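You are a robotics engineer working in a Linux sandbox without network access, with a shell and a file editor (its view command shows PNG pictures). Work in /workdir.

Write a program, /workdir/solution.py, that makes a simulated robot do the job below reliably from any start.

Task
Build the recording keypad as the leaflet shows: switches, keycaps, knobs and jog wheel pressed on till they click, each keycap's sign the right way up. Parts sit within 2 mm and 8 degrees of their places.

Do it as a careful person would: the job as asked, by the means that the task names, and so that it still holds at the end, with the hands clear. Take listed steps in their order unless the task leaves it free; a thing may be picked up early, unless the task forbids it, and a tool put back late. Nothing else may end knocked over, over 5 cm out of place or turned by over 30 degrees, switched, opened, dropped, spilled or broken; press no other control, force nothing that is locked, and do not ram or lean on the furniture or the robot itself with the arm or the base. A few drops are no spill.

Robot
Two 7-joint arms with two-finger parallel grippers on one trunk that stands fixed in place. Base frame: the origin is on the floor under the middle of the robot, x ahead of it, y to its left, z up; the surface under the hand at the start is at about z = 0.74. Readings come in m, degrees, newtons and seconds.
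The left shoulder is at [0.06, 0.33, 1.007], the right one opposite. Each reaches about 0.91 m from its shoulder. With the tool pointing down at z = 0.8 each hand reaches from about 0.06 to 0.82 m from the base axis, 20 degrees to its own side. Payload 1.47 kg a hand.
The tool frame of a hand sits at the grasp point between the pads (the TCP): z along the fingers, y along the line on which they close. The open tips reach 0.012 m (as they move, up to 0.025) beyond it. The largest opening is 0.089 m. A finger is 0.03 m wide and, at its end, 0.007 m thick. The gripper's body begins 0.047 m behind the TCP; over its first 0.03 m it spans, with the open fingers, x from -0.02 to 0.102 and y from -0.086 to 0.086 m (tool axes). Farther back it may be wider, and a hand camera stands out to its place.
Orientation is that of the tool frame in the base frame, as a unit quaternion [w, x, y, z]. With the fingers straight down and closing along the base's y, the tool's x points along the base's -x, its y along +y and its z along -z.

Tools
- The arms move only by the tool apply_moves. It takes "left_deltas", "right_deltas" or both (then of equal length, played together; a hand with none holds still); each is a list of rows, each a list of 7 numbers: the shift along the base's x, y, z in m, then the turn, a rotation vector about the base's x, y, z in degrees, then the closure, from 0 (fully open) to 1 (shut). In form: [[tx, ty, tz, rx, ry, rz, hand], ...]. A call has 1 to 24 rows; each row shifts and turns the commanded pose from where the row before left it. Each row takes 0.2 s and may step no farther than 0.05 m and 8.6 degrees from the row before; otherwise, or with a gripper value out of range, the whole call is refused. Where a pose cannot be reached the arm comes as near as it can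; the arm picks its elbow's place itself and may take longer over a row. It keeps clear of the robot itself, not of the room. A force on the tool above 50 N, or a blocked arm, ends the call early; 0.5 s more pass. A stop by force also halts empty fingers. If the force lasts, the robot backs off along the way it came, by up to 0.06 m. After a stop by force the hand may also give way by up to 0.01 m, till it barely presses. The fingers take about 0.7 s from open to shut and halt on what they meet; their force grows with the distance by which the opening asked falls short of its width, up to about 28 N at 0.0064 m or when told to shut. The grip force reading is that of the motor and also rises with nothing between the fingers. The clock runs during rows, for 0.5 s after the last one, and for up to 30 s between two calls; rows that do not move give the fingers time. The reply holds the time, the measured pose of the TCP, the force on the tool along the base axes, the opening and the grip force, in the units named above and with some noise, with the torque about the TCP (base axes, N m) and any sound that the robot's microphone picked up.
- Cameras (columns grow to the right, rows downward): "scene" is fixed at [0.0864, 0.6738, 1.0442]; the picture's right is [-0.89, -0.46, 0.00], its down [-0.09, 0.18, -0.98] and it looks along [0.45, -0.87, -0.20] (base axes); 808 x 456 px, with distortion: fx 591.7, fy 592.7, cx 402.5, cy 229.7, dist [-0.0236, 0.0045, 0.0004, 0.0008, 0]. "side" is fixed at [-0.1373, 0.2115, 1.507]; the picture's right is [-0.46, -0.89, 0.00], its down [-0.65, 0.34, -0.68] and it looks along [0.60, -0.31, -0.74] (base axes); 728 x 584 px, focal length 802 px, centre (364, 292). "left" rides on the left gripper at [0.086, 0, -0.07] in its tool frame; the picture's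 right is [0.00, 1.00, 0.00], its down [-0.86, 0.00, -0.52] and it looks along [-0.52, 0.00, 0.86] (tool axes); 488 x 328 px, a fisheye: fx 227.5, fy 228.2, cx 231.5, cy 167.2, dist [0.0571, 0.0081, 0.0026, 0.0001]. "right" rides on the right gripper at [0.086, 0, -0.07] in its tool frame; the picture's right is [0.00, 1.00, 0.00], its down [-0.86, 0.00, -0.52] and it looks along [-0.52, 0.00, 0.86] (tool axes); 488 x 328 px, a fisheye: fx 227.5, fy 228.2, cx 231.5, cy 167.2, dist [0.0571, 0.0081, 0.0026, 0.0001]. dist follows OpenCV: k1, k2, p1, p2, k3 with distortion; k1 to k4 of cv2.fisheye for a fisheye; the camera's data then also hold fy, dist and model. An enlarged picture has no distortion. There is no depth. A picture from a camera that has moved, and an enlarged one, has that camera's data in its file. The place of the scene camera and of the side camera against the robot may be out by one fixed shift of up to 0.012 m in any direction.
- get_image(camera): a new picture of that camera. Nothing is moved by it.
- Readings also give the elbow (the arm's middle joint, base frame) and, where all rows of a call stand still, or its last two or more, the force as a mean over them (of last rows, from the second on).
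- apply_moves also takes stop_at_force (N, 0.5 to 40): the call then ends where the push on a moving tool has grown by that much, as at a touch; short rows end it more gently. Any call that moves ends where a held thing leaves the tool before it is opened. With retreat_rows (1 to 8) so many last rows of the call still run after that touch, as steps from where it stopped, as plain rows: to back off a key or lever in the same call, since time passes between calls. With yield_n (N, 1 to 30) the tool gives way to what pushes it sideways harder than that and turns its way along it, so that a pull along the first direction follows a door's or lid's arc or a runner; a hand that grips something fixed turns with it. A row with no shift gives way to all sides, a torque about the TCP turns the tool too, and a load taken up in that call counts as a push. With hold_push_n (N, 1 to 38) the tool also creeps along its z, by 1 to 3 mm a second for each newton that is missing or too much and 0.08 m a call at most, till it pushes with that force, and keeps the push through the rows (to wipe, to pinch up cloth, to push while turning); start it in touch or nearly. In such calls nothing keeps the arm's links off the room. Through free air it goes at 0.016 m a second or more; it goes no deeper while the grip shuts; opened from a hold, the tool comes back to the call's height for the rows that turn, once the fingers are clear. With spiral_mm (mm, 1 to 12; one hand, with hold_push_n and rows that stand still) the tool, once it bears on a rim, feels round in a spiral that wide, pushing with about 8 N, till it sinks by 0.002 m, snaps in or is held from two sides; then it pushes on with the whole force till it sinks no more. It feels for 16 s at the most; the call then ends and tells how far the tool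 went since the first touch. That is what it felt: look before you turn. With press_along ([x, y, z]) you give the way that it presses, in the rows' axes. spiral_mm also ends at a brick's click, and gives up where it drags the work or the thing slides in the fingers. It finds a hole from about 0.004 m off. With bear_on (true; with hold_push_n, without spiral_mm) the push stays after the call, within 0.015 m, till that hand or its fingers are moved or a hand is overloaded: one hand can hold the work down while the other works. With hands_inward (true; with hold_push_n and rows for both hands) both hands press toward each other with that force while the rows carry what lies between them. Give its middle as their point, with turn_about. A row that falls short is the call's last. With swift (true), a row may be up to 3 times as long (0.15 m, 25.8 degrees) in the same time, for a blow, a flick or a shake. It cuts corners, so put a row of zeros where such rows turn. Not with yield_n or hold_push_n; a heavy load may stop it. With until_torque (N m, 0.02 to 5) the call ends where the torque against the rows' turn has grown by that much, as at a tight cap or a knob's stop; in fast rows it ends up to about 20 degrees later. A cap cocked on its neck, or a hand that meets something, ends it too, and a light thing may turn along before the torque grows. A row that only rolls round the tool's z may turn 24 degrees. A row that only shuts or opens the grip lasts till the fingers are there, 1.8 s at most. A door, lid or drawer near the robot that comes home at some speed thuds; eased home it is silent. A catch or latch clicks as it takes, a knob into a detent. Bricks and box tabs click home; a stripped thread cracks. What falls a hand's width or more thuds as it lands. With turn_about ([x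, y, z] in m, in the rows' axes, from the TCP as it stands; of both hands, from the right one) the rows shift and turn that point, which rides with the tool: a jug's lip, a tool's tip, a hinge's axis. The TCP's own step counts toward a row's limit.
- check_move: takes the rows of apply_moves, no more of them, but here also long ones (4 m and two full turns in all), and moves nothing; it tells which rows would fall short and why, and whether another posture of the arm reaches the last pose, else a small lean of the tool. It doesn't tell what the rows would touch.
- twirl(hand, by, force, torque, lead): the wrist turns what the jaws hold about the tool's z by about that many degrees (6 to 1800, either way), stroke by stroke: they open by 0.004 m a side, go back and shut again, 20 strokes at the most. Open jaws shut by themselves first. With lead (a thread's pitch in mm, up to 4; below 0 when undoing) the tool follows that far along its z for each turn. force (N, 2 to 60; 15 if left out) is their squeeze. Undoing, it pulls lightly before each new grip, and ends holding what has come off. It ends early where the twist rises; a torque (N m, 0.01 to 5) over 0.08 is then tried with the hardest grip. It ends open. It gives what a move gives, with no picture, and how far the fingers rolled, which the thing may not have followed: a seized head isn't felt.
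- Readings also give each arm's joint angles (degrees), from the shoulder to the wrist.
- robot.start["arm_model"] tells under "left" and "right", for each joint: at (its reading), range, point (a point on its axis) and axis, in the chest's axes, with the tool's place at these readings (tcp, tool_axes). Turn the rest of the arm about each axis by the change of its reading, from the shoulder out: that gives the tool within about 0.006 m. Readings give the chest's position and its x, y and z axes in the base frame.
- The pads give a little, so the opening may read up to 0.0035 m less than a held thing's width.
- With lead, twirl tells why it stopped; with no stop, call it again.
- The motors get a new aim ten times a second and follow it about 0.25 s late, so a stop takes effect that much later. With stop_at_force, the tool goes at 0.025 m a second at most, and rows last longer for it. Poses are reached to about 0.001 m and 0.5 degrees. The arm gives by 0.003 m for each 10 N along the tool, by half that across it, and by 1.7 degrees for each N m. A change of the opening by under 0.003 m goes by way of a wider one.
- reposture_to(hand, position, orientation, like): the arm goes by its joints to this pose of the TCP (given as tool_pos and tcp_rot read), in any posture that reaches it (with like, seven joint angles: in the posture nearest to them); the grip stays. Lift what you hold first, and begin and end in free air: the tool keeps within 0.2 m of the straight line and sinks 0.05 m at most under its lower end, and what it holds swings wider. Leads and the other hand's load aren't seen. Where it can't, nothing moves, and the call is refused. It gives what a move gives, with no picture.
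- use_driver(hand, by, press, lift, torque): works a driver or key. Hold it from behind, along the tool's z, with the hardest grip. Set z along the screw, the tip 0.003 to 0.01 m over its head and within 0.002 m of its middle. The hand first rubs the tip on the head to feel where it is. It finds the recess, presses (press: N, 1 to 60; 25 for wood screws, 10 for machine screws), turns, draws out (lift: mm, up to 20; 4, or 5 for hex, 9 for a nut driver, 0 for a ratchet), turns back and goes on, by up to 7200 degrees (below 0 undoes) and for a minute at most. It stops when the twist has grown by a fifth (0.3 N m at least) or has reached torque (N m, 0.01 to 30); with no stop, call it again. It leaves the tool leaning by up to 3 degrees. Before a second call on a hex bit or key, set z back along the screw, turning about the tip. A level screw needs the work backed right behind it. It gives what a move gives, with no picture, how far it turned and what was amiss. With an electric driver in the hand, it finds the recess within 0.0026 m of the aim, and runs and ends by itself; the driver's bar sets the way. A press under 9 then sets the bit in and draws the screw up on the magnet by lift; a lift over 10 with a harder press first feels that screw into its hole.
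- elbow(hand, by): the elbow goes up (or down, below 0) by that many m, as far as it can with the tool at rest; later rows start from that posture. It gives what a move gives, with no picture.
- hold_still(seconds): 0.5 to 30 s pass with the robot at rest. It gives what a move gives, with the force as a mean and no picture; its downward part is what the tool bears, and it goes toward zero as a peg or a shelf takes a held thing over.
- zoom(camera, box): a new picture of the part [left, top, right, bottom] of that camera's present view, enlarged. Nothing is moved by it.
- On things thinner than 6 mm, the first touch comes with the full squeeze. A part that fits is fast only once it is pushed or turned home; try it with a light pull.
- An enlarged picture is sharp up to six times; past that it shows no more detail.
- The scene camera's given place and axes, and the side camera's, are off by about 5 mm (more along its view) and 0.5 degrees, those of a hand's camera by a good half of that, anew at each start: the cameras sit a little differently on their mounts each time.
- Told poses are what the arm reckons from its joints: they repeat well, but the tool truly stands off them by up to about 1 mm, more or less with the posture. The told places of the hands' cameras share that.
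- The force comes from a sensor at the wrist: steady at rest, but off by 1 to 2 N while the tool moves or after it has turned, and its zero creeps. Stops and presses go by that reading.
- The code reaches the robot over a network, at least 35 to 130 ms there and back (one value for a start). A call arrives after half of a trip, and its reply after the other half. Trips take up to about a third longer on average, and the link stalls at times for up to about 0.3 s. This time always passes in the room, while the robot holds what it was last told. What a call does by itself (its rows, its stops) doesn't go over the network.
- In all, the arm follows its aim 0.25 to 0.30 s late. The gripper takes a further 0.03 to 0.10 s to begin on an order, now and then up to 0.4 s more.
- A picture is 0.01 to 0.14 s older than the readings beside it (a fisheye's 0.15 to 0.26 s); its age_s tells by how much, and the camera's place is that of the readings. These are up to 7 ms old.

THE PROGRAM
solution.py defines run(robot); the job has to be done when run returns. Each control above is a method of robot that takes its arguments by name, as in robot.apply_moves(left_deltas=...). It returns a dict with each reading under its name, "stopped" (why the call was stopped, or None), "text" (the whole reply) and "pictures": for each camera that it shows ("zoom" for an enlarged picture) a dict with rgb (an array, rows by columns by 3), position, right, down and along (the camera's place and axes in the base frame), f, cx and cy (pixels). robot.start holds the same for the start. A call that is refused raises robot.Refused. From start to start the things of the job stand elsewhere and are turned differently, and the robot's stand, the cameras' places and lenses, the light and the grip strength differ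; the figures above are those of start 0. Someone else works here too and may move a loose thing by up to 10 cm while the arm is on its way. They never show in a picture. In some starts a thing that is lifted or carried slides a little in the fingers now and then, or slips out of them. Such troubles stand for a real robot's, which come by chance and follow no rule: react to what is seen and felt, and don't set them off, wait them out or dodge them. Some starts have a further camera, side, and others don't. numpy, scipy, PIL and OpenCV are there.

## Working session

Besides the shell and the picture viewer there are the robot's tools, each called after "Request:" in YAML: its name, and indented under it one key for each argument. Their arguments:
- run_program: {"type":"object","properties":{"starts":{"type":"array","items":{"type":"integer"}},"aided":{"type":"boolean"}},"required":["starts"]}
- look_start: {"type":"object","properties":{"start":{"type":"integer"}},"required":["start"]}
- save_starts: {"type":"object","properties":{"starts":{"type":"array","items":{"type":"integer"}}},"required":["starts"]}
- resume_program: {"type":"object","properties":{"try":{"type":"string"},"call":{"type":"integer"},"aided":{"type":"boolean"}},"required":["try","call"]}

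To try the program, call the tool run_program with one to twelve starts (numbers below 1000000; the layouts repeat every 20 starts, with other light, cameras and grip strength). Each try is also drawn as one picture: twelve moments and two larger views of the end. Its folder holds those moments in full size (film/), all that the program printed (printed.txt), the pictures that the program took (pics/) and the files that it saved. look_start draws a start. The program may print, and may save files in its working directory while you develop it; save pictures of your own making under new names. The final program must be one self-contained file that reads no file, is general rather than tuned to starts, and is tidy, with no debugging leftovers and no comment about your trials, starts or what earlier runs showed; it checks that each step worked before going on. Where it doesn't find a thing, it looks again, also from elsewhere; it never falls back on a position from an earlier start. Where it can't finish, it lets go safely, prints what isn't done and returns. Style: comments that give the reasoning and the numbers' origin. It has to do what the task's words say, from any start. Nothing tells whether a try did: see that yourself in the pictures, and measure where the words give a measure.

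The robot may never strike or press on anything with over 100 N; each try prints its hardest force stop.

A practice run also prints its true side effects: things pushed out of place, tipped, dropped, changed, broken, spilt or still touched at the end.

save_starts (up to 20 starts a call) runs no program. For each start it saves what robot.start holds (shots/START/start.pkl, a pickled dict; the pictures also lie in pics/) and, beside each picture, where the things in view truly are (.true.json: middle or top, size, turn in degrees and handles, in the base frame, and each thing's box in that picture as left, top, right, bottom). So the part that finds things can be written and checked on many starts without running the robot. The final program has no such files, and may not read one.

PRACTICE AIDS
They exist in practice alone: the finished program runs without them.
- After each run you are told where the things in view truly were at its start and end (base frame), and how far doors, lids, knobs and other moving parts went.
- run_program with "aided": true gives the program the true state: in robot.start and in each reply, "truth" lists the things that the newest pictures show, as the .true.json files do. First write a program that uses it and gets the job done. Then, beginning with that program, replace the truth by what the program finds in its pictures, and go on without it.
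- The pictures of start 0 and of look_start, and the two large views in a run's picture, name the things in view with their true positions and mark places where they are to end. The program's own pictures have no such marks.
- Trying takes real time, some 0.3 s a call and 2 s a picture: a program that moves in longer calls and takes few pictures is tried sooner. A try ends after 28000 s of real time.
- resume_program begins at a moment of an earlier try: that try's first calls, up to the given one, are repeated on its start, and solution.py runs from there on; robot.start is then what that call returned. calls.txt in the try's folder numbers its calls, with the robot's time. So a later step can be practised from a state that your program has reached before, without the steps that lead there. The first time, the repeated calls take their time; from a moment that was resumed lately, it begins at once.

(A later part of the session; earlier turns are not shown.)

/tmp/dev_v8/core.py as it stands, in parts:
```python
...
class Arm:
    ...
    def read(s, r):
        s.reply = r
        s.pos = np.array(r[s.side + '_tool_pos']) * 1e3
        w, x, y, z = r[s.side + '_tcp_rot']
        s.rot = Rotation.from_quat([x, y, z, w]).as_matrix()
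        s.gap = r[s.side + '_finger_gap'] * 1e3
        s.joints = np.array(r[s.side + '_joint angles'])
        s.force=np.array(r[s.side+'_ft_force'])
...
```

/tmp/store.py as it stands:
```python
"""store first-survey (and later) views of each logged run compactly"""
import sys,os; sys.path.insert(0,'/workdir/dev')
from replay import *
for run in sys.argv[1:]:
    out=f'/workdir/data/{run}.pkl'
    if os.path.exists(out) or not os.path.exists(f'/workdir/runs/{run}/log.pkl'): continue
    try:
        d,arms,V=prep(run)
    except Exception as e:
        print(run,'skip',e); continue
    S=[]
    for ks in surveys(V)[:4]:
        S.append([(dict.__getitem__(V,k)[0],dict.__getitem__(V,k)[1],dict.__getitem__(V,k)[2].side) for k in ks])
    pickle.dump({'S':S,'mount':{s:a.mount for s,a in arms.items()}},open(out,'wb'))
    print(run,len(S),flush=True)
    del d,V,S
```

View /workdir/view/v1.png

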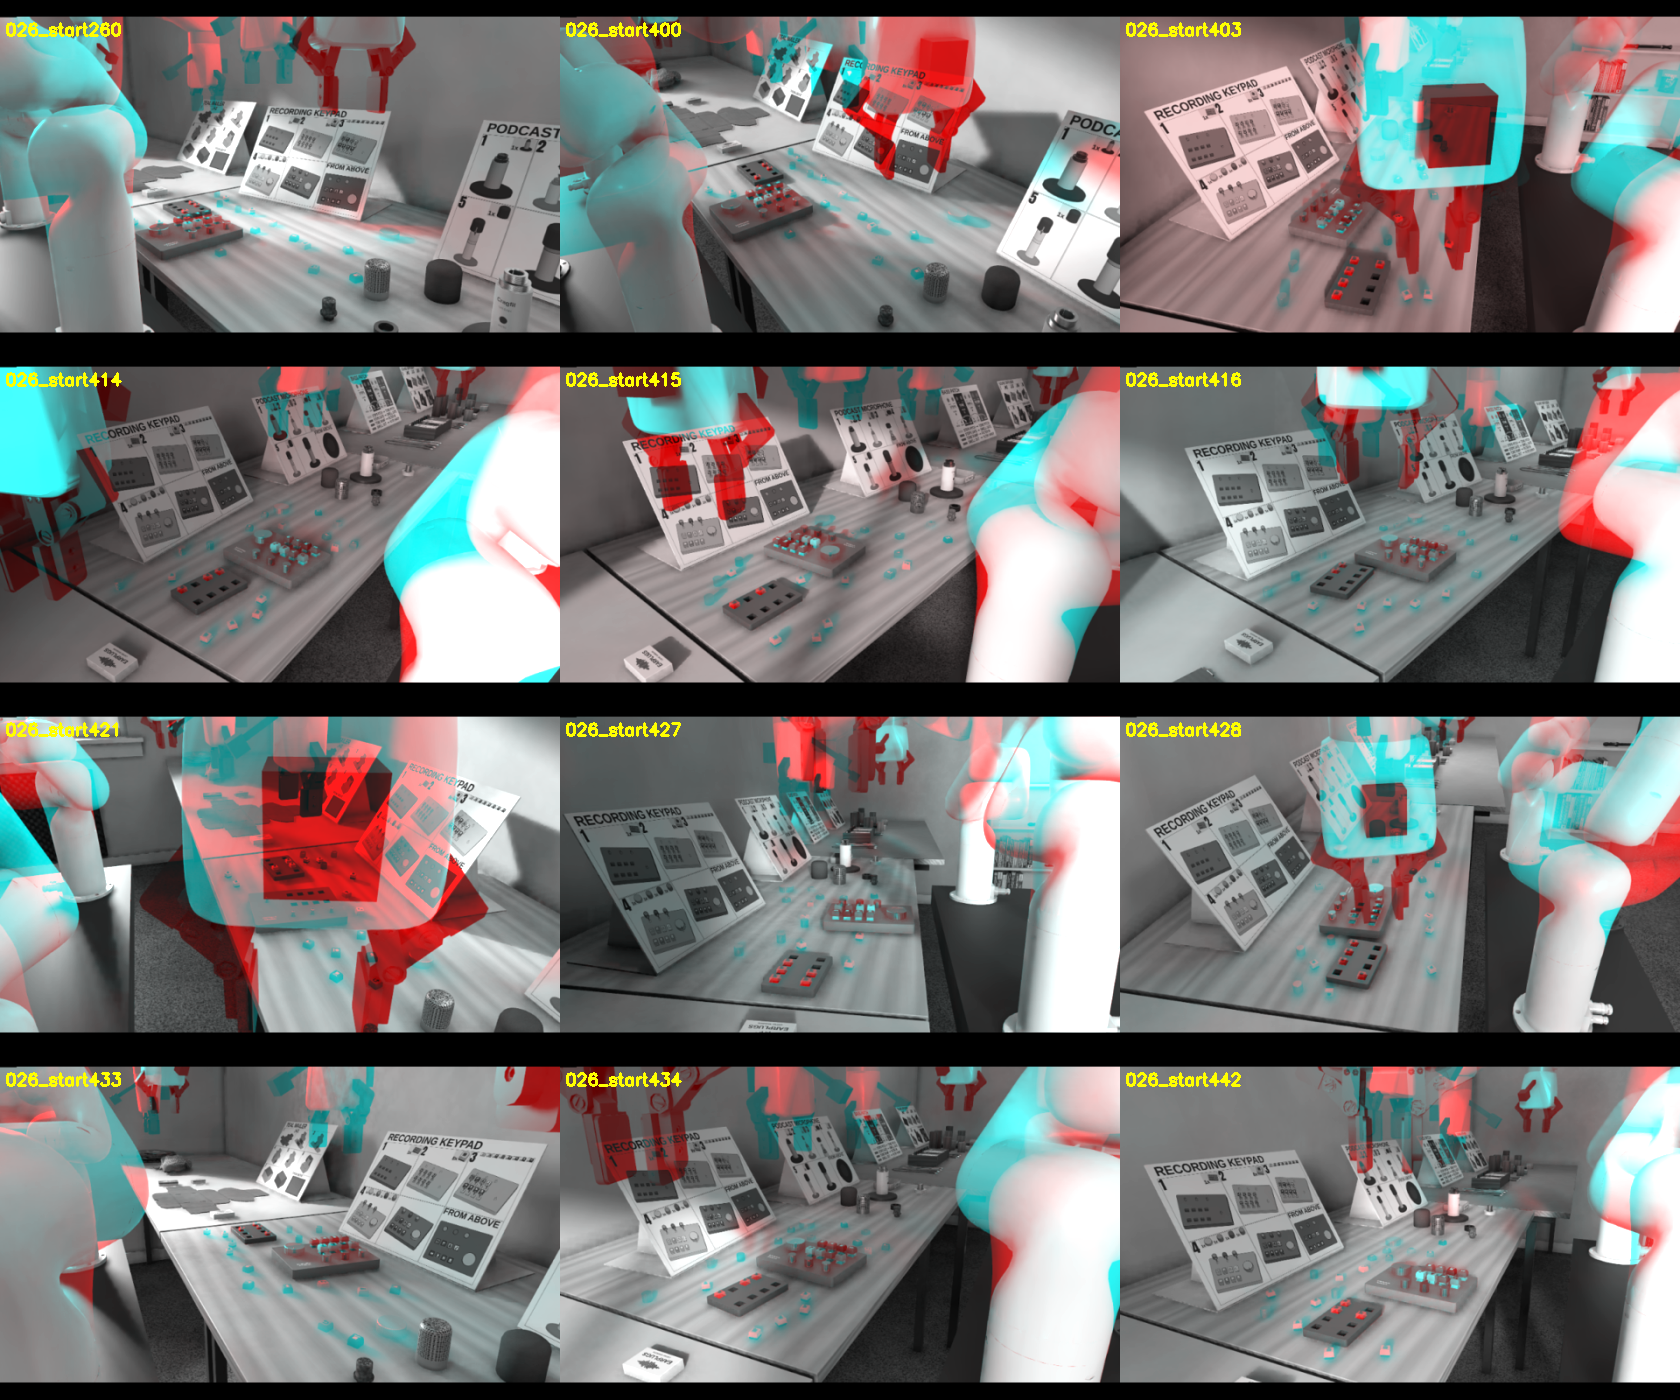

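View /workdir/view/v.png

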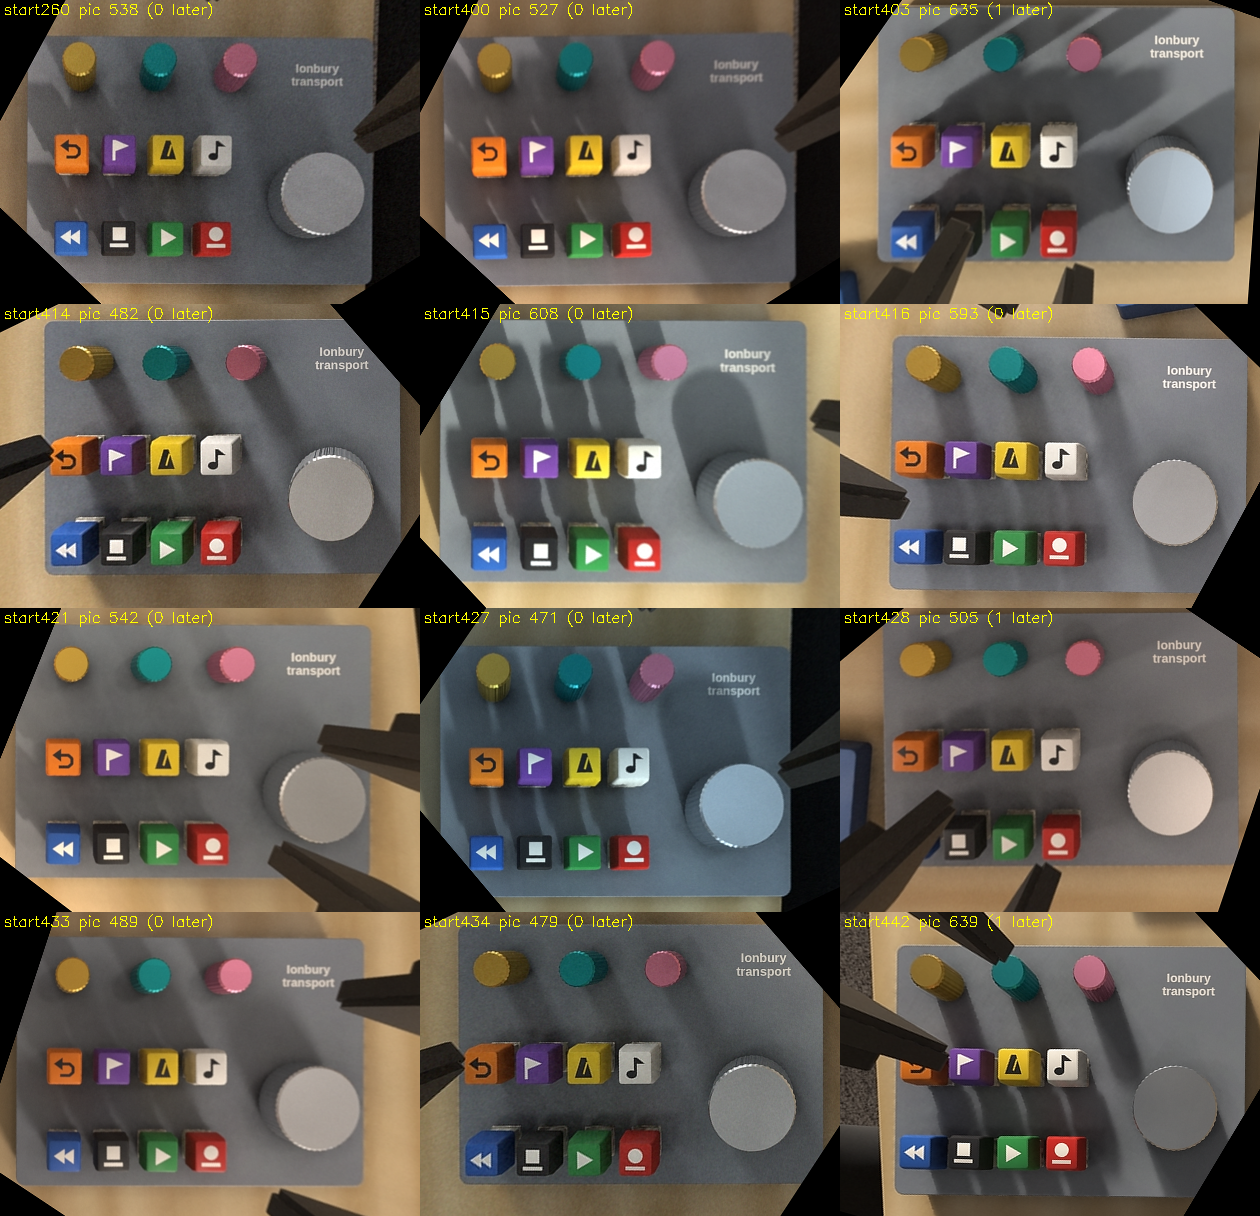

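```bash
cd /workdir; cat > /tmp/ins.py <<'EOF'
import glob,re
rows=[]
for f in sorted(glob.glob('/workdir/runs/0*/notes.txt')):
    run=f.split('/')[-2]
    if run<'015': continue
    L=open(f).read().splitlines()
    for i,l in enumerate(L):
        m=re.search(r'inspect (.*?) (\d\.\d+) \(\(\[(.*?)\]\), (-?\d+), (\d+)\) ?(propped)?',l)
        if m and int(m[5])>20:
            nxt=next((x for x in L[i+1:] if ' grip ' in x or 'TROUBLE' in x or ' inspect ' in x or 'sweep' in x),'')
            n2=L[L.index(nxt,i+1)+1] if nxt and L.index(nxt,i+1)+1<len(L) else ''
            rows.append((float(m[2]),run[:3]+run[9:],m[1],m[5],m[6] or '',' '.join(nxt.split()[2:6])[:34],'|',' '.join(n2.split()[2:6])[:30] if 'TROUBLE' in n2 else ''))
for r in sorted(rows):
    if 0.33<r[0]<0.68: print(*r)
print(len(rows))
EOF
python3 /tmp/ins.py; grep " survey " runs/026_start415/notes.txt | grep -o "jog wh:[^ ]*"; grep -h " survey " runs/02[26]*/notes.txt | grep -o "jog wh:[^ ]*" | tr '\n' ' '
```

```text
0.34 01644 black keycap 90  inspect black keycap 0.37 | TROUBLE the black keycap
0.34 01649 black keycap 92  inspect black keycap 0.66 | 
0.34 01844 white keycap 87 propped TROUBLE the white keycap | 
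0.35 01844 white keycap 96 propped inspect white keycap 0.53 | TROUBLE the white keycap
0.36 01641 switch 145 propped TROUBLE the switch is | 
0.36 01649 black keycap 89 propped TROUBLE the black keycap | 
0.37 01644 black keycap 90  TROUBLE the black keycap | 
0.37 01649 black keycap 105 propped inspect black keycap 0.36 | TROUBLE the black keycap
0.37 01649 black keycap 121 propped inspect black keycap 0.45 | TROUBLE the black keycap
0.37 026415 jog wheel 86 propped inspect jog wheel 0.53 | TROUBLE the jog wheel
0.38 01641 switch 146 propped inspect switch 0.36 (([ | TROUBLE the switch is
0.38 01644 black keycap 119 propped inspect black keycap 0.52 | 
0.38 01644 black keycap 86 propped inspect black keycap 0.49 | 
0.38 01649 black keycap 64 propped inspect black keycap 0.43 | TROUBLE the black keycap
0.39 01644 black keycap 86 propped TROUBLE the black keycap | 
0.39 01644 black keycap 87 propped inspect black keycap 0.49 | 
0.39 01644 switch 99 propped TROUBLE the switch is | 
0.39 01645 yellow keycap 55 propped TROUBLE the yellow keycap | 
0.39 01649 switch 120 propped inspect switch 0.44 (([472.6, | TROUBLE the switch is
0.4 01512 switch 87 propped inspect switch 0.41 (([476.7, | TROUBLE the switch is
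0.4 01644 black keycap 60 propped inspect black keycap 0.41 | TROUBLE the black keycap
0.41 01512 switch 89 propped TROUBLE the switch is | 
0.41 01644 black keycap 60 propped inspect black keycap 0.48 | TROUBLE the black keycap
0.41 01644 black keycap 90 propped TROUBLE the black keycap | 
0.41 01644 black keycap 91  inspect black keycap 0.42 | TROUBLE the black keycap
0.41 01644 black keycap 92 propped TROUBLE the black keycap | 
0.41 01645 yellow keycap 87 propped inspect yellow keycap 0.39 | TROUBLE the yellow keycap
0.42 01644 black keycap 178 propped TROUBLE the black keycap | 
0.42 01644 black keycap 59 propped TROUBLE the black keycap | 
0.42 01644 black keycap 61 propped inspect black keycap 0.57 | 
0.42 01844 white keycap 123 propped inspect white keycap 0.53 | TROUBLE the white keycap
0.43 01644 black keycap 85 propped inspect black keycap 0.43 | TROUBLE the black keycap
0.43 01644 black keycap 88  inspect black keycap 0.42 | TROUBLE the black keycap
0.43 01644 black keycap 88 propped TROUBLE the black keycap | 
0.43 01644 switch 88 propped inspect switch 0.39 (([586.2, | TROUBLE the switch is
0.43 01649 black keycap 60 propped inspect black keycap 0.48 | TROUBLE the black keycap
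0.43 01649 black keycap 93 propped TROUBLE the black keycap | 
0.44 01644 black keycap 101 propped inspect black keycap 0.41 | TROUBLE the black keycap
0.44 01649 black keycap 59 propped inspect black keycap 0.63 | 
0.44 01649 switch 55 propped TROUBLE the switch is | 
0.44 01844 white keycap 60 propped inspect white keycap 0.55 | TROUBLE the white keycap
0.45 01649 black keycap 59 propped inspect black keycap 0.24 | TROUBLE the black keycap
0.45 01649 black keycap 67 propped TROUBLE the black keycap | 
0.45 01844 white keycap 60 propped inspect white keycap 0.34 | TROUBLE the white keycap
0.45 01844 white keycap 84 propped inspect white keycap 0.48 | 
0.47 01644 black keycap 90  inspect black keycap 0.51 | TROUBLE the black keycap
0.47 01645 jog wheel 68 propped inspect jog wheel 0.75 | 
0.47 01649 black keycap 63 propped inspect black keycap 0.69 | 
0.47 01649 switch 27 propped inspect switch 0.63 (([461.9, | TROUBLE the switch is
0.47 01844 white keycap 81 propped inspect white keycap 0.48 | 
0.48 01512 switch 40  TROUBLE the hand met | 
0.48 01644 black keycap 86 propped TROUBLE the black keycap | 
0.48 01645 green keycap 32 propped inspect green keycap 0.5 | 
0.48 01649 black keycap 79 propped TROUBLE the black keycap | 
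0.48 01844 white keycap 89  TROUBLE the hand met | 
0.48 01844 white keycap 89  TROUBLE the hand met | 
0.49 01644 black keycap 90  grip 0.0 [ 0.1 | TROUBLE the fingers did
0.49 01644 black keycap 90  grip 0.0 [-0.4 -0.8 | TROUBLE the fingers did
0.49 01645 green keycap 32 propped TROUBLE the hand met | 
0.49 01645 green keycap 33 propped TROUBLE the hand met | 
0.5 01645 green keycap 33 propped inspect green keycap 0.51 | 
0.5 01844 white keycap 81 propped inspect white keycap 0.54 | 
0.5 01844 white keycap 81 propped inspect white keycap 0.55 | 
0.5 01845 yellow keycap 28 propped grip 17.7 [0.9 0.2 | 
0.51 01641 purple keycap 126 propped grip 17.9 [0.8 0.4 | 
0.51 01644 black keycap 89  TROUBLE the black keycap | 
0.51 01644 black keycap 91  TROUBLE the hand met | 
0.51 01644 black keycap 92  TROUBLE the hand met | 
0.51 01644 black keycap 95 propped grip 19.5 [-2.7 -1.2 | 
0.51 01645 green keycap 33 propped grip 0.0 [-0.1 0.4 | TROUBLE the fingers did
0.51 01844 white keycap 82 propped inspect white keycap 0.55 | 
0.52 01644 black keycap 91  TROUBLE the hand met | 
0.52 01644 black keycap 93 propped TROUBLE the hand met | 
0.52 01649 black keycap 87  grip 0.0 [-0.6 0.1 | TROUBLE the fingers did
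0.52 01843 pink knob 180  grip 17.9 [ 0.4 | 
0.53 01844 white keycap 172 propped TROUBLE the white keycap | 
0.53 01844 white keycap 88 propped TROUBLE the white keycap | 
0.53 026415 jog wheel 88 propped TROUBLE the jog wheel | 
0.54 01512 switch 41  TROUBLE the hand met | 
0.54 01844 white keycap 128 propped grip 0.0 [0. 0.6 | TROUBLE the fingers did
0.54 01849 green keycap 91  grip 17.6 [ 0.1 | 
0.55 01844 white keycap 128 propped grip 0.0 [ 0.4 | TROUBLE the fingers did
0.55 01844 white keycap 57 propped grip 0.0 [ 0.4 | TROUBLE the fingers did
0.55 01844 white keycap 86 propped TROUBLE the white keycap | 
0.55 022237 jog wheel 88  TROUBLE the arm fell | 
0.56 01644 black keycap 92  TROUBLE the hand met | 
0.56 01844 white keycap 123 propped TROUBLE the hand met | 
0.57 01512 switch 36  inspect switch 0.48 (([338.6, | 
0.57 01644 black keycap 87 propped TROUBLE the hand met | 
0.58 01641 green keycap 180  inspect green keycap 0.61 | 
0.58 01644 black keycap 92  TROUBLE the hand met | 
0.59 01641 purple keycap 92  grip 17.5 [-0.2 -0.1 | 
0.59 01641 white keycap 180  grip 17.5 [-0. 0.2 | 
0.59 01644 orange keycap 180  grip 17.7 [-0.3 -0.5 | 
0.59 01644 yellow keycap 28 propped grip 24.7 [ 0.1 | 
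0.59 01644 yellow keycap 38 propped grip 0.0 [1.9 0.8 | TROUBLE the fingers did
0.59 01645 yellow keycap 180  grip 17.7 [0.4 0.5 | 
0.59 01849 green keycap 91  grip 17.6 [-0.1 0. | TROUBLE the part has
0.6 01849 green keycap 92  note sweep [-16.6 -31.3] | 
0.61 01641 green keycap 180  grip 17.5 [ 0. | 
0.61 01644 orange keycap 146 propped grip 17.7 [-0.3 -1. | 
0.61 01644 orange keycap 92  grip 17.7 [ 0.1 | 
0.61 01645 yellow keycap 92  grip 17.7 [-0. 0.2 | 
0.61 01645 yellow keycap 92  grip 17.7 [0.6 0.2 | 
0.61 01849 green keycap 92  TROUBLE the hand met | 
0.62 01641 green keycap 92  grip 17.5 [ 0.1 | 
0.62 01849 green keycap 92  TROUBLE the hand met | 
0.63 01641 purple keycap 91  grip 17.5 [-0.3 -0.4 | 
0.63 01649 black keycap 89 propped TROUBLE the hand met | 
0.64 01641 white keycap 92  grip 17.5 [ 0.3 | 
0.64 01644 black keycap 91 propped TROUBLE the hand met | 
0.64 01645 blue keycap 92  grip 17.7 [0.7 0.1 | 
0.65 01645 blue keycap 92  grip 17.7 [ 0.7 | 
0.65 01843 pink knob 90  grip 17.9 [-0.4 -0. | 
0.65 022260 pink knob 90  grip 17.2 [-0.1 0.3 | 
0.66 01649 black keycap 127 propped TROUBLE the hand met | 
0.67 01641 teal knob 89  TROUBLE the hand met | 
0.67 01641 teal knob 89  TROUBLE the hand met | 
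0.67 022260 pink knob 180  grip 17.6 [-0.9 0.3 | 
236
jog wh:0.71@702,-53
jog wh:0.44@628,103/T88
jog wh:0.65@702,-52
jog wh:0.60@583,-119 jog wh:0.58@583,-119 jog wh:0.67@602,-251 jog wh:0.66@602,-250 jog wh:0.64@670,-292 jog wh:0.67@670,-292 jog wh:0.62@592,-333 jog wh:0.69@620,-279 jog wh:0.72@564,-105 jog wh:0.70@565,-106 jog wh:0.67@661,-380 jog wh:0.65@702,-53 jog wh:0.64@702,-52 jog wh:0.60@663,-198 jog wh:0.58@716,-94/T88 jog wh:0.60@663,-198 jog wh:0.69@678,-305 jog wh:0.64@678,-305 jog wh:0.64@661,-379 jog wh:0.73@679,-305 jog wh:0.74@679,-305 jog wh:0.73@679,-305 jog wh:0.73@679,-305 jog wh:0.73@679,-305 jog wh:0.73@679,-305 jog wh:0.66@678,-305 jog wh:0.66@678,-305 jog wh:0.62@579,-257 jog wh:0.68@579,-257 jog wh:0.68@579,-258 jog wh:0.64@576,-256 jog wh:0.74@639,-253 jog wh:0.71@702,-53 jog wh:0.44@628,103/T88 jog wh:0.65@702,-52 jog wh:0.62@718,-136 jog wh:0.65@717,-136 jog wh:0.61@676,-159 jog wh:0.57@671,-158 jog wh:0.66@593,-333 jog wh:0.67@619,-278 jog wh:0.65@503,-166 jog wh:0.68@640,-252 jog wh:0.64@634,-197 jog wh:0.64@634,-197 
```

```bash
cd /workdir; timeout 400 python3 /tmp/store.py $(cd runs; ls -d 026_*); cat /tmp/v.py | head -30; timeout 100 python3 /tmp/v.py 026_start415 500 502 527; cp view/v.png view/v1.png; timeout 500 python3 /tmp/maps2.py 026_start415 026_start415:1 026_start415:2 026_start400 026_start403 026_start414 026_start416 026_start421 026_start427 026_start433 026_start434 026_start442
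```

```text
026_start260 3
026_start400 2
026_start403 4
026_start414 1
026_start415 3
026_start416 2
026_start421 2
026_start427 1
026_start428 1
026_start433 1
026_start434 1
026_start442 2
import sys; sys.path.insert(0,'/workdir/dev')
from dbg import *
ims=[];lab=[]
for a in sys.argv[1:]:
    if '_' in a: d=pickle.load(open(f'/workdir/runs/{a}/log.pkl','rb')); run=a; continue
    ims.append(cv2.resize(np.ascontiguousarray(d['log'][int(a)-1]['reply']['pictures']['zoom']['rgb'][...,::-1]),(360,360),interpolation=cv2.INTER_AREA)); lab.append(run+' '+a)
mont(ims,'/workdir/view/v.png',min(4,len(ims)),1,lab)
```

View /workdir/view/v.png

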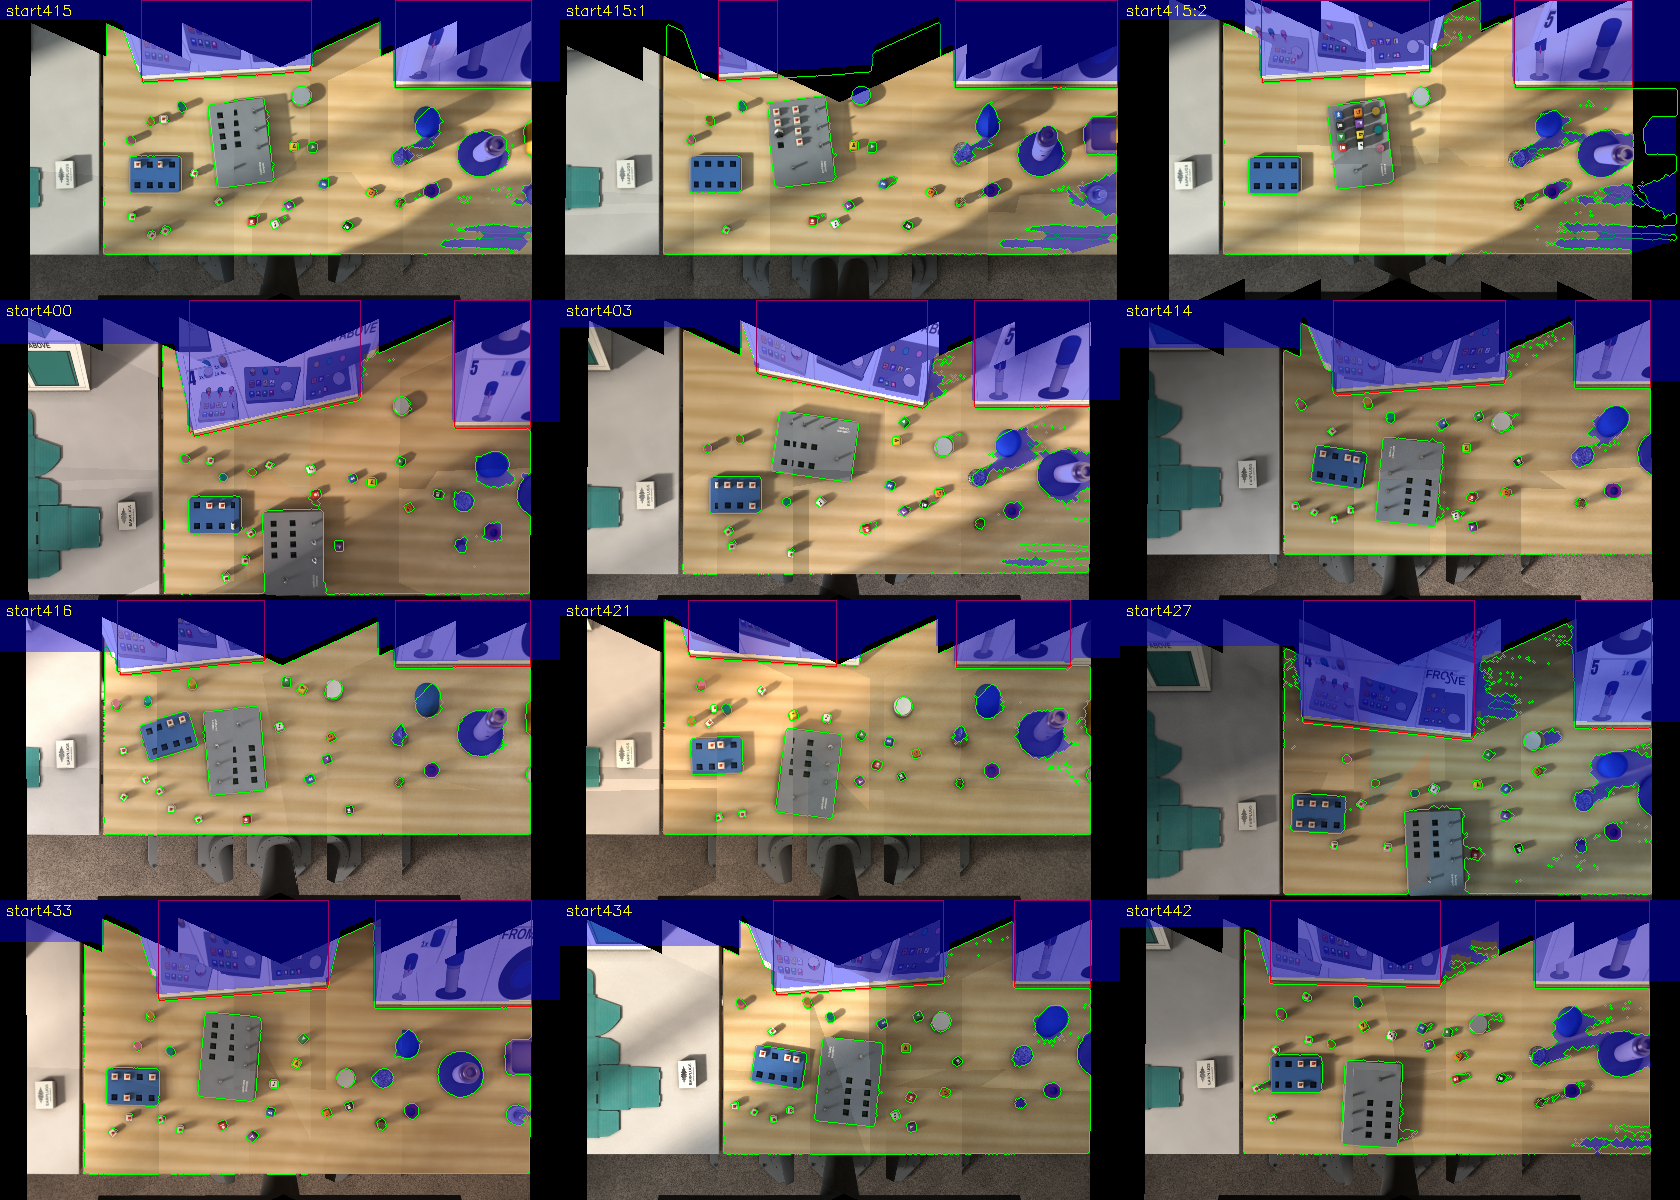

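```bash
cd /workdir; ls dev; wc -l dev/p*.py; cat dev/p0_head.py; cat dev/p4_table.py
```

```text
__pycache__
ba.py
ba0.pkl
ba1.pkl
ba_t.py
build.py
core.py
dbg.py
endview.py
filmdiff.py
med.pkl
mont.py
ov.py
p0_head.py
p1_geometry.py
p2_parts.py
p3_arm.py
p4_table.py
p5_plan.py
p6_job.py
picview.py
rec.py
replay.py
resume.py
runner.py
stress.py
summ.py
top_black.pkl
top_blue.pkl
top_green.pkl
top_orange.pkl
top_purple.pkl
top_red.pkl
top_white.pkl
top_yellow.pkl
xl.py
    9 dev/p0_head.py
  286 dev/p1_geometry.py
  298 dev/p2_parts.py
  224 dev/p3_arm.py
  298 dev/p4_table.py
  183 dev/p5_plan.py
  482 dev/p6_job.py
   11 dev/picview.py
 1791 total
"""Build the recording keypad as its leaflet shows.

The hand cameras survey the table, and edge models of the case and the parts are
fitted to their pictures. Each part is then looked at from close by, taken, seen
again in the fingers, and pressed into its slot till the microphone hears it click.
A part that has fallen over, that lies between the keys, or that the arm at the case
cannot take well, is first stood up or moved. After each of the leaflet's steps the
whole keypad is checked, and after any surprise the table is surveyed anew.
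"""
from p2_parts import *  # DEV

# ---------------------------------------------------------------------------
# What is on the table
# ---------------------------------------------------------------------------

CASE_SURE = 0.38        # the case agrees with a picture by 0.47 to 0.9, and in a wrong place by up to 0.35
CELL = 2.5              # maps of the table have cells of this size
MAP_X, MAP_Y = np.arange(150, 950, CELL), np.arange(-700, 700, CELL)
MAP_POINTS = grid(MAP_X, MAP_Y, [0]).reshape(len(MAP_X), len(MAP_Y), 3)


def cells(points):
    """Row and column in a map for each point."""
    index = np.round((np.asarray(points)[..., :2] - [MAP_X[0], MAP_Y[0]]) / CELL).astype(int)
    return index[..., 0].clip(0, len(MAP_X) - 1), index[..., 1].clip(0, len(MAP_Y) - 1)


def footprint(points, margin=0.0):
    """The cells inside the points' outline, or within margin of it."""
    mask = np.zeros(MAP_POINTS.shape[:2], np.uint8)
    hull = cv2.convexHull(np.transpose(cells(points)[::-1]).astype(np.int32))
    cv2.fillConvexPoly(mask, hull, 1)
    return cv2.polylines(mask, [hull], True, 1, 1 + round(2 * margin / CELL)).astype(bool)


def view_maps(views, z, measure):
    """For each view a map of measure(view, pixels) at height z, masked where the view does not reach."""
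    maps = np.ma.array(np.zeros((len(views), *MAP_POINTS.shape[:2]), np.float32), mask=True)
    for layer, view in zip(maps, views):
        rows, columns = cells(view.on_level(grid([0, view.size[0]], [0, view.size[1]]), z))
        window = np.s_[rows.min():rows.max() + 1, columns.min():columns.max() + 1]
        pixels = view.project(MAP_POINTS[window] + z * UP)
        layer[window] = np.ma.array(measure(view, pixels), mask=~view.holds(pixels))
    return maps


def colour_maps(views, colour, z):
    return view_maps(views, z, lambda view, pixels: likeness(view, pixels, colour))


def leaflet_feet(views, where):
    """The cells, among those given, on straight lines of 150 mm or more with something paler behind them.

    Sunlit paper can have the colour of shaded wood. But it is always bluer than
    the wood right before it, by 0.25 or more in log blue/red; that counts as 1.
    """
    blueness = view_maps(views, TABLE, lambda view, pixels: np.log(view.sample(pixels) + 8) @ [-4, 0, 4])
    rises = np.ma.array([np.roll(blueness, -behind, axis=1) - np.roll(blueness, 2, axis=1)
                         for behind in (3, 9, 15, 21)]).clip(0, 1)
    # Unlike a stripe in the wood's grain, a leaflet stays pale for 50 mm and more.
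    step = np.minimum(rises[0].mean(0), rises.mean((0, 1))).filled(0) * where
    feet = np.zeros(step.shape, np.uint8)
    for slant in range(-12, 13):            # up to 22 degrees
        line = cv2.line(np.zeros((25, 61), np.uint8), (0, 12 - slant), (60, 12 + slant), 1)
        along = cv2.filter2D(step, -1, line / line.sum(), borderType=cv2.BORDER_CONSTANT)
        feet |= cv2.dilate(np.uint8(along > 0.8), line)         # a foot has 0.9 or more, other lines under 0.7
    # A part that stands in line with a foot leaves a piece of its own, 44 mm long at most.
    pieces, _ = ndimage.label((feet > 0) & (step > 0.5))
    return np.isin(pieces, [number for number, (_, columns) in enumerate(ndimage.find_objects(pieces), 1)
                            if (columns.stop - columns.start) * CELL > 70])


def wide_patches(mask):
    """A mask for each connected patch of over 40 square cm, which is half the tray."""
    patches, _ = ndimage.label(mask)
    return [patches == number + 1 for number in np.flatnonzero(np.bincount(patches.ravel())[1:] * CELL ** 2 > 4000)]


def near(point, places, distance):
    return any(np.linalg.norm((point - place)[:2]) < distance for place in places)


def peaks(values, apart, least):
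    """The map's local maxima, apart mm from each other, highest first."""
    top = (values == ndimage.maximum_filter(values, 2 * int(apart / CELL) + 1)) & (values > least)
    return MAP_POINTS[top][np.argsort(-values[top])]


def best_views(views, point):
    """For each place of the camera, the nearest first, a view that shows all round the point."""
    chosen = []
    for view in sorted(views, key=lambda view: np.linalg.norm(view.project(point) - view.size / 2)):
        if (view.holds(view.project(point), 12 * view.pixels_per_mm(point))
                and all(np.linalg.norm(view.eye - other.eye) > 20 for other in chosen)):
            chosen.append(view)
    return sorted(chosen, key=lambda view: np.linalg.norm(view.eye - point))


class Part:
    def __init__(self, kind, frame, score=1.0):
        self.kind, self.frame, self.score = kind, frame, score
        self.propped = False                # whether it leans on something, in no pose that it could rest in

    @property
    def middle(self):
        return apply(self.frame, self.kind.middle)

    @property
    def upright(self):
        return tilt_of(self.frame) < UPRIGHT

    @property
    def corners(self):
        return apply(self.frame, self.kind.body.corners)


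class Table:
    """What is believed to stand where: the case, the loose parts, and the height of all the rest."""

    def __init__(self):
        self.steps = leaflet_steps()
        self.slots = sum(self.steps, [])
        self.case, self.parts = None, []
        self.doubted = []                   # (kind, place) where a close look showed no such part
        self.wood = np.zeros(MAP_POINTS.shape[:2], bool)
        self.tray = self.past_leaflets = self.bare = self.clutter = None        # further maps

    def case_shape(self):
        return sum((slot.kind.shape.at(slot.frame) if slot.filled else slot.bare for slot in self.slots), CASE_BODY)

    def seated(self):
        return [Part(slot.kind, self.case @ slot.frame) for slot in self.slots if slot.filled]

    def in_sight(self):
        """The filled slots, but for switches under a keycap."""
        filled = [slot for slot in self.slots if slot.filled]
        return [slot for slot in filled if not any(other.under is slot for other in filled)]

    def has_room(self, part):
        """False if it would be inside the case, or in a seated part, which must never be taken for a loose one."""
        core = part.middle + 0.6 * (part.corners - part.middle)
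        return not (CASE_BODY.at(self.case).encloses(part.middle[None] + 3 * UP)
                    or any(other.kind.body.at(other.frame).encloses(core) for other in self.seated()))

    def off_case(self, point):
        """How far the point lies outside the case's outline; below 0 inside."""
        return (abs(apply(inverse(self.case), point)[:2]) - [98, 70]).max()

    def unaccounted(self):
        """How many parts are neither seated nor known to lie somewhere."""
        return sum(not slot.filled for slot in self.slots) - sum(part.score > LIKELY for part in self.parts)

    def fit_case(self, view, frame, radius, cover=Shape()):
        """(agreement, frame) of the case in one view, sought within radius mm of frame."""
        shape, guesses = self.case_shape(), [frame]
        if radius > 2:
            # The camera may sit some mm off, which changes the size; and a wide search may lock on one key aside.
            heights = [raised(frame, z) for z in (0, -5, 5)]
            for _, frame in slide_into_place(view, shape, heights, radius, 1.2, cover)[:1]:
                frame = view.fit(shape, frame, np.array([3, 3, 3, 0, 0, 2]), 3.0, cover)
                guesses = [frame @ pose((x, 0, 0)) for x in (0, -KEY_PITCH, KEY_PITCH) if abs(x) < 2.5 * radius]
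        frames = [view.fit(shape, guess, np.array([2, 2, 2, 0.05, 0.05, 1]), 1.5, cover) for guess in guesses]
        return max(((view.agreement(shape.at(frame), cover), frame) for frame in frames), key=lambda fit: fit[0])

    def find_case(self, views, cover=Shape()):
        """Look for a grey rectangle with something else round it, and try the case there both ways."""
        grey = colour_maps(views, 'grey', PLATE).mean(0)
        grey = (grey - 0.3).filled(0).astype(np.float32)
        offsets = grid(*[np.arange(-56, 57) * CELL] * 2, [0])
        guesses = []
        for yaw in range(0, 180, 4):
            outside = (abs(offsets @ turn(0, 0, yaw))[:, :2] - [98, 70]).max(1).reshape(113, 113)
            inner, outer = (-20 < outside) & (outside < 0), (0 < outside) & (outside < 15)
            scores = cv2.filter2D(grey, -1, inner / inner.sum() - outer / outer.sum())
            guesses += [(scores[cells(point)], *point[:2], yaw) for point in peaks(scores, 50, 0.1)[:3]]
        fits, tried = [(0.0, None)], []
        for _, x, y, yaw in sorted(guesses, reverse=True):
            if len(tried) < 4 and all(np.hypot(x - a, y - b) > 30 or abs(wrap(yaw - c, 180)) > 10 for a, b, c in tried):
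                tried.append((x, y, yaw))
                for frame in level_pose(x, y, PLATE, yaw), level_pose(x, y, PLATE, yaw + 180):
                    fits += [self.fit_case(view, frame, 12, cover)
                             for view in best_views(views, apply(frame, [-35, -10, 0]))[:2]]
        score, frame = max(fits, key=lambda fit: fit[0])
        if score > CASE_SURE:
            self.case = level_pose(*frame[:2, 3], PLATE, heading(frame[:3, 0]))
        return score > CASE_SURE

    def floors(self, point):
        """The heights that a part near this point may rest on."""
        off_case, on_tray = self.off_case(point), self.tray[cells(circle(12, 0, 8, point))]
        on_switch = near(point, [part.middle for part in self.seated() if part.kind is SWITCH], 8)
        return ([TRAY_POCKET, TRAY_TOP] * bool(on_tray.any()) + [PLATE] * bool(off_case < 5)
                + [PLATE + 9] * on_switch                   # a keycap on its stem, but not pressed home
                + [TABLE] * bool(off_case > -10 and not on_tray.all()))

    def doubts(self, kind, point):
        return sum(other is kind and near(point, [place], 15) for other, place in self.doubted)

    def map_ground(self, views):
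        """Where the blue tray is, the leaflets and the bare table. Out of view, the table stays as it was."""
        self.tray = np.zeros_like(self.wood)
        for patch in wide_patches(colour_maps(views, 'blue', TRAY_TOP).mean(0).filled(0) > 0.4):
            self.tray |= footprint(MAP_POINTS[patch])
        wood = (colour_maps(views, 'wood', TABLE).max(0) > 0.5).filled(self.wood)
        # Case and tray have straight, pale edges too, which from aside show up to 25 mm off their feet.
        others = ndimage.maximum_filter(self.tray | footprint(CASE_BODY.at(self.case).corners), 21)
        feet = leaflet_feet(views, np.roll(wood, 6, axis=0) & ~others)
        self.past_leaflets = np.logical_or.accumulate(feet)
        patches = wide_patches(ndimage.binary_opening(wood & ~self.past_leaflets, iterations=2))
        self.wood = np.any([patch for patch in patches if patch[:, MAP_Y < NEXT_TABLE].any()], axis=0)

    def likely_places(self, kind, views):
        """The small patches of the kind's colour that lie on the wood, the tray or the case."""
        on_case = footprint(CASE_BODY.at(self.case).corners, 3)
        low, high = (colour_maps(views, kind.colour, z).mean(0).filled(0) for z in (TABLE + 12, PLATE + 8))
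        colour = np.where(on_case, high, low)
        for part in self.seated():
            if part.kind is kind:
                colour[footprint(part.corners, 2.5)] = 0
        colour = ndimage.uniform_filter(colour, int(0.8 * kind.width / CELL) | 1)
        around = np.sort([np.roll(colour, np.round(step[:2] / CELL).astype(int), (0, 1))
                          for step in circle(2.3 * kind.width, 0, 8)], axis=0)
        # Of eight places round it, one may have the same colour; among the keys, five may.
        standing_out = colour - np.where(on_case, around[-6], around[-2])
        ground = self.wood | self.tray | on_case
        return [point + UP * (PLATE + 8 if on_case[cells(point)] else TABLE + 12)
                for point in peaks(standing_out * ~self.past_leaflets, 12, 0.1)
                if ground[cells(circle(kind.width + 22, 0, 32, point))].mean() > 0.45]

    def find_parts(self, views):
        missing = [slot.kind for slot in self.slots if not slot.filled]
        places = [(kind, point) for kind in dict.fromkeys(missing) for point in self.likely_places(kind, views)]
        # Most parts stand upright; the slower search for fallen ones is for what is missing then.
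        found = [part for kind, point in places for part in self.try_kind(kind, point, views, kind.tilts[:1])]
        for part, known in itertools.product(found, self.parts):
            if (part.score > LIKELY and part.kind is known.kind and known.upright
                    and near(part.middle, [known.middle], 6)):
                part.score = max(part.score, known.score)       # seen again where it was, it is as sure as before
        sure = self.best_set([part for part in found if part.score > SURE], missing)
        for kind, point in places:
            if (sum(part.kind is kind for part in sure) < missing.count(kind)
                    and not near(point, [part.middle for part in sure], 10)):
                propped = (30,) * bool(self.off_case(point) < 0)        # with one side on a switch
                found += self.try_kind(kind, point, views, kind.tilts[1:] + propped)
        # A part that these views do not show may still be where it was.
        found += [Part(part.kind, part.frame, 0.4 * part.score) for part in self.parts if part.score > SURE]
        self.parts = self.best_set([part for part in found if self.has_room(part)], missing)

    @staticmethod
    def best_set(found, missing):
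        """The surest finds that do not overlap, and no more of a kind than are missing."""
        parts = []
        for part in sorted(found, key=lambda part: -rank(part.score, part.frame)):
            if (sum(other.kind is part.kind for other in parts) < missing.count(part.kind)
                    and not any(near(part.middle, [other.middle], 0.45 * (part.kind.width + other.kind.width))
                                for other in parts)):
                parts.append(part)
        return parts

    def try_kind(self, kind, point, views, tilts):
        """A list of the one part near point, or of none.

        Tall things and the leaflet's drawings can pass for a part from one
        place, but from a second they show up somewhere else.
        """
        views = best_views(views, point)[:2]
        best = 0.0, None
        for view in views:
            score, frame = locate(view, kind, point, tilts, self.floors(point), 8)
            for other in views:
                if other is not view and score > FAINT:
                    shifted = other.fit(kind.shape, frame, np.array([1.5, 1.5, 0, 0, 0, 0]), 2.0)
                    score = 0.6 * score + 0.4 * merit(other, kind, shifted, Shape())
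            best = max(best, (score, frame), key=lambda result: result[0])
            if score > LIKELY:
                break
        return [Part(kind, best[1], best[0] * 0.6 ** self.doubts(kind, point))] if best[0] > FAINT else []

    def map_clutter(self):
        """Heights of all that is neither part nor case, judged from where no view saw bare wood."""
        wood = self.wood
        self.bare = wood | footprint(CASE_BODY.at(self.case).corners, 5)
        for part in self.parts:
            if part.score > LIKELY:
                self.bare |= footprint(part.corners, 5)
        # The leaflets stand in a line where the wood ends. They lean back at 60 degrees, up to 260 mm.
        columns = np.flatnonzero(wood.any(0))[12:-12]       # the table's sides may be a little askew
        foot = np.interp(MAP_Y, MAP_Y[columns], (wood * MAP_POINTS[..., 0]).max(0)[columns])
        behind = MAP_POINTS[..., 0] - ndimage.minimum_filter(foot, 5)
        leaflets = (behind > 0) * np.minimum(5 + 1.85 * behind, 260)
        taken = ~self.bare & ~self.tray & footprint(MAP_POINTS[wood]) & (behind < 0)
        # The holes are filled because the microphone's stem has the colour of wood.
        taken = ndimage.binary_fill_holes(ndimage.binary_closing(ndimage.binary_opening(taken), iterations=4))
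        things, count = ndimage.label(taken)
        radius = ndimage.maximum(ndimage.distance_transform_edt(taken) * CELL, things, np.arange(count + 1))
        # Any other thing counts as twice as tall as it is wide.
        self.clutter = np.max([leaflets, np.minimum(4 * radius, 200)[things] * taken,
                               (TRAY_TOP - TABLE) * self.tray], axis=0)

    def heights(self, without=None, case=True):
        """A map of how high things reach."""
        heights = TABLE + self.clutter
        things = [part.corners for part in self.parts if part is not without]
        for corners in things + [corners for _, corners, _ in self.case_shape().at(self.case).blocks if case]:
            covered = footprint(corners)
            heights[covered] = heights[covered].clip(corners[:, 2].max())
        return heights
```

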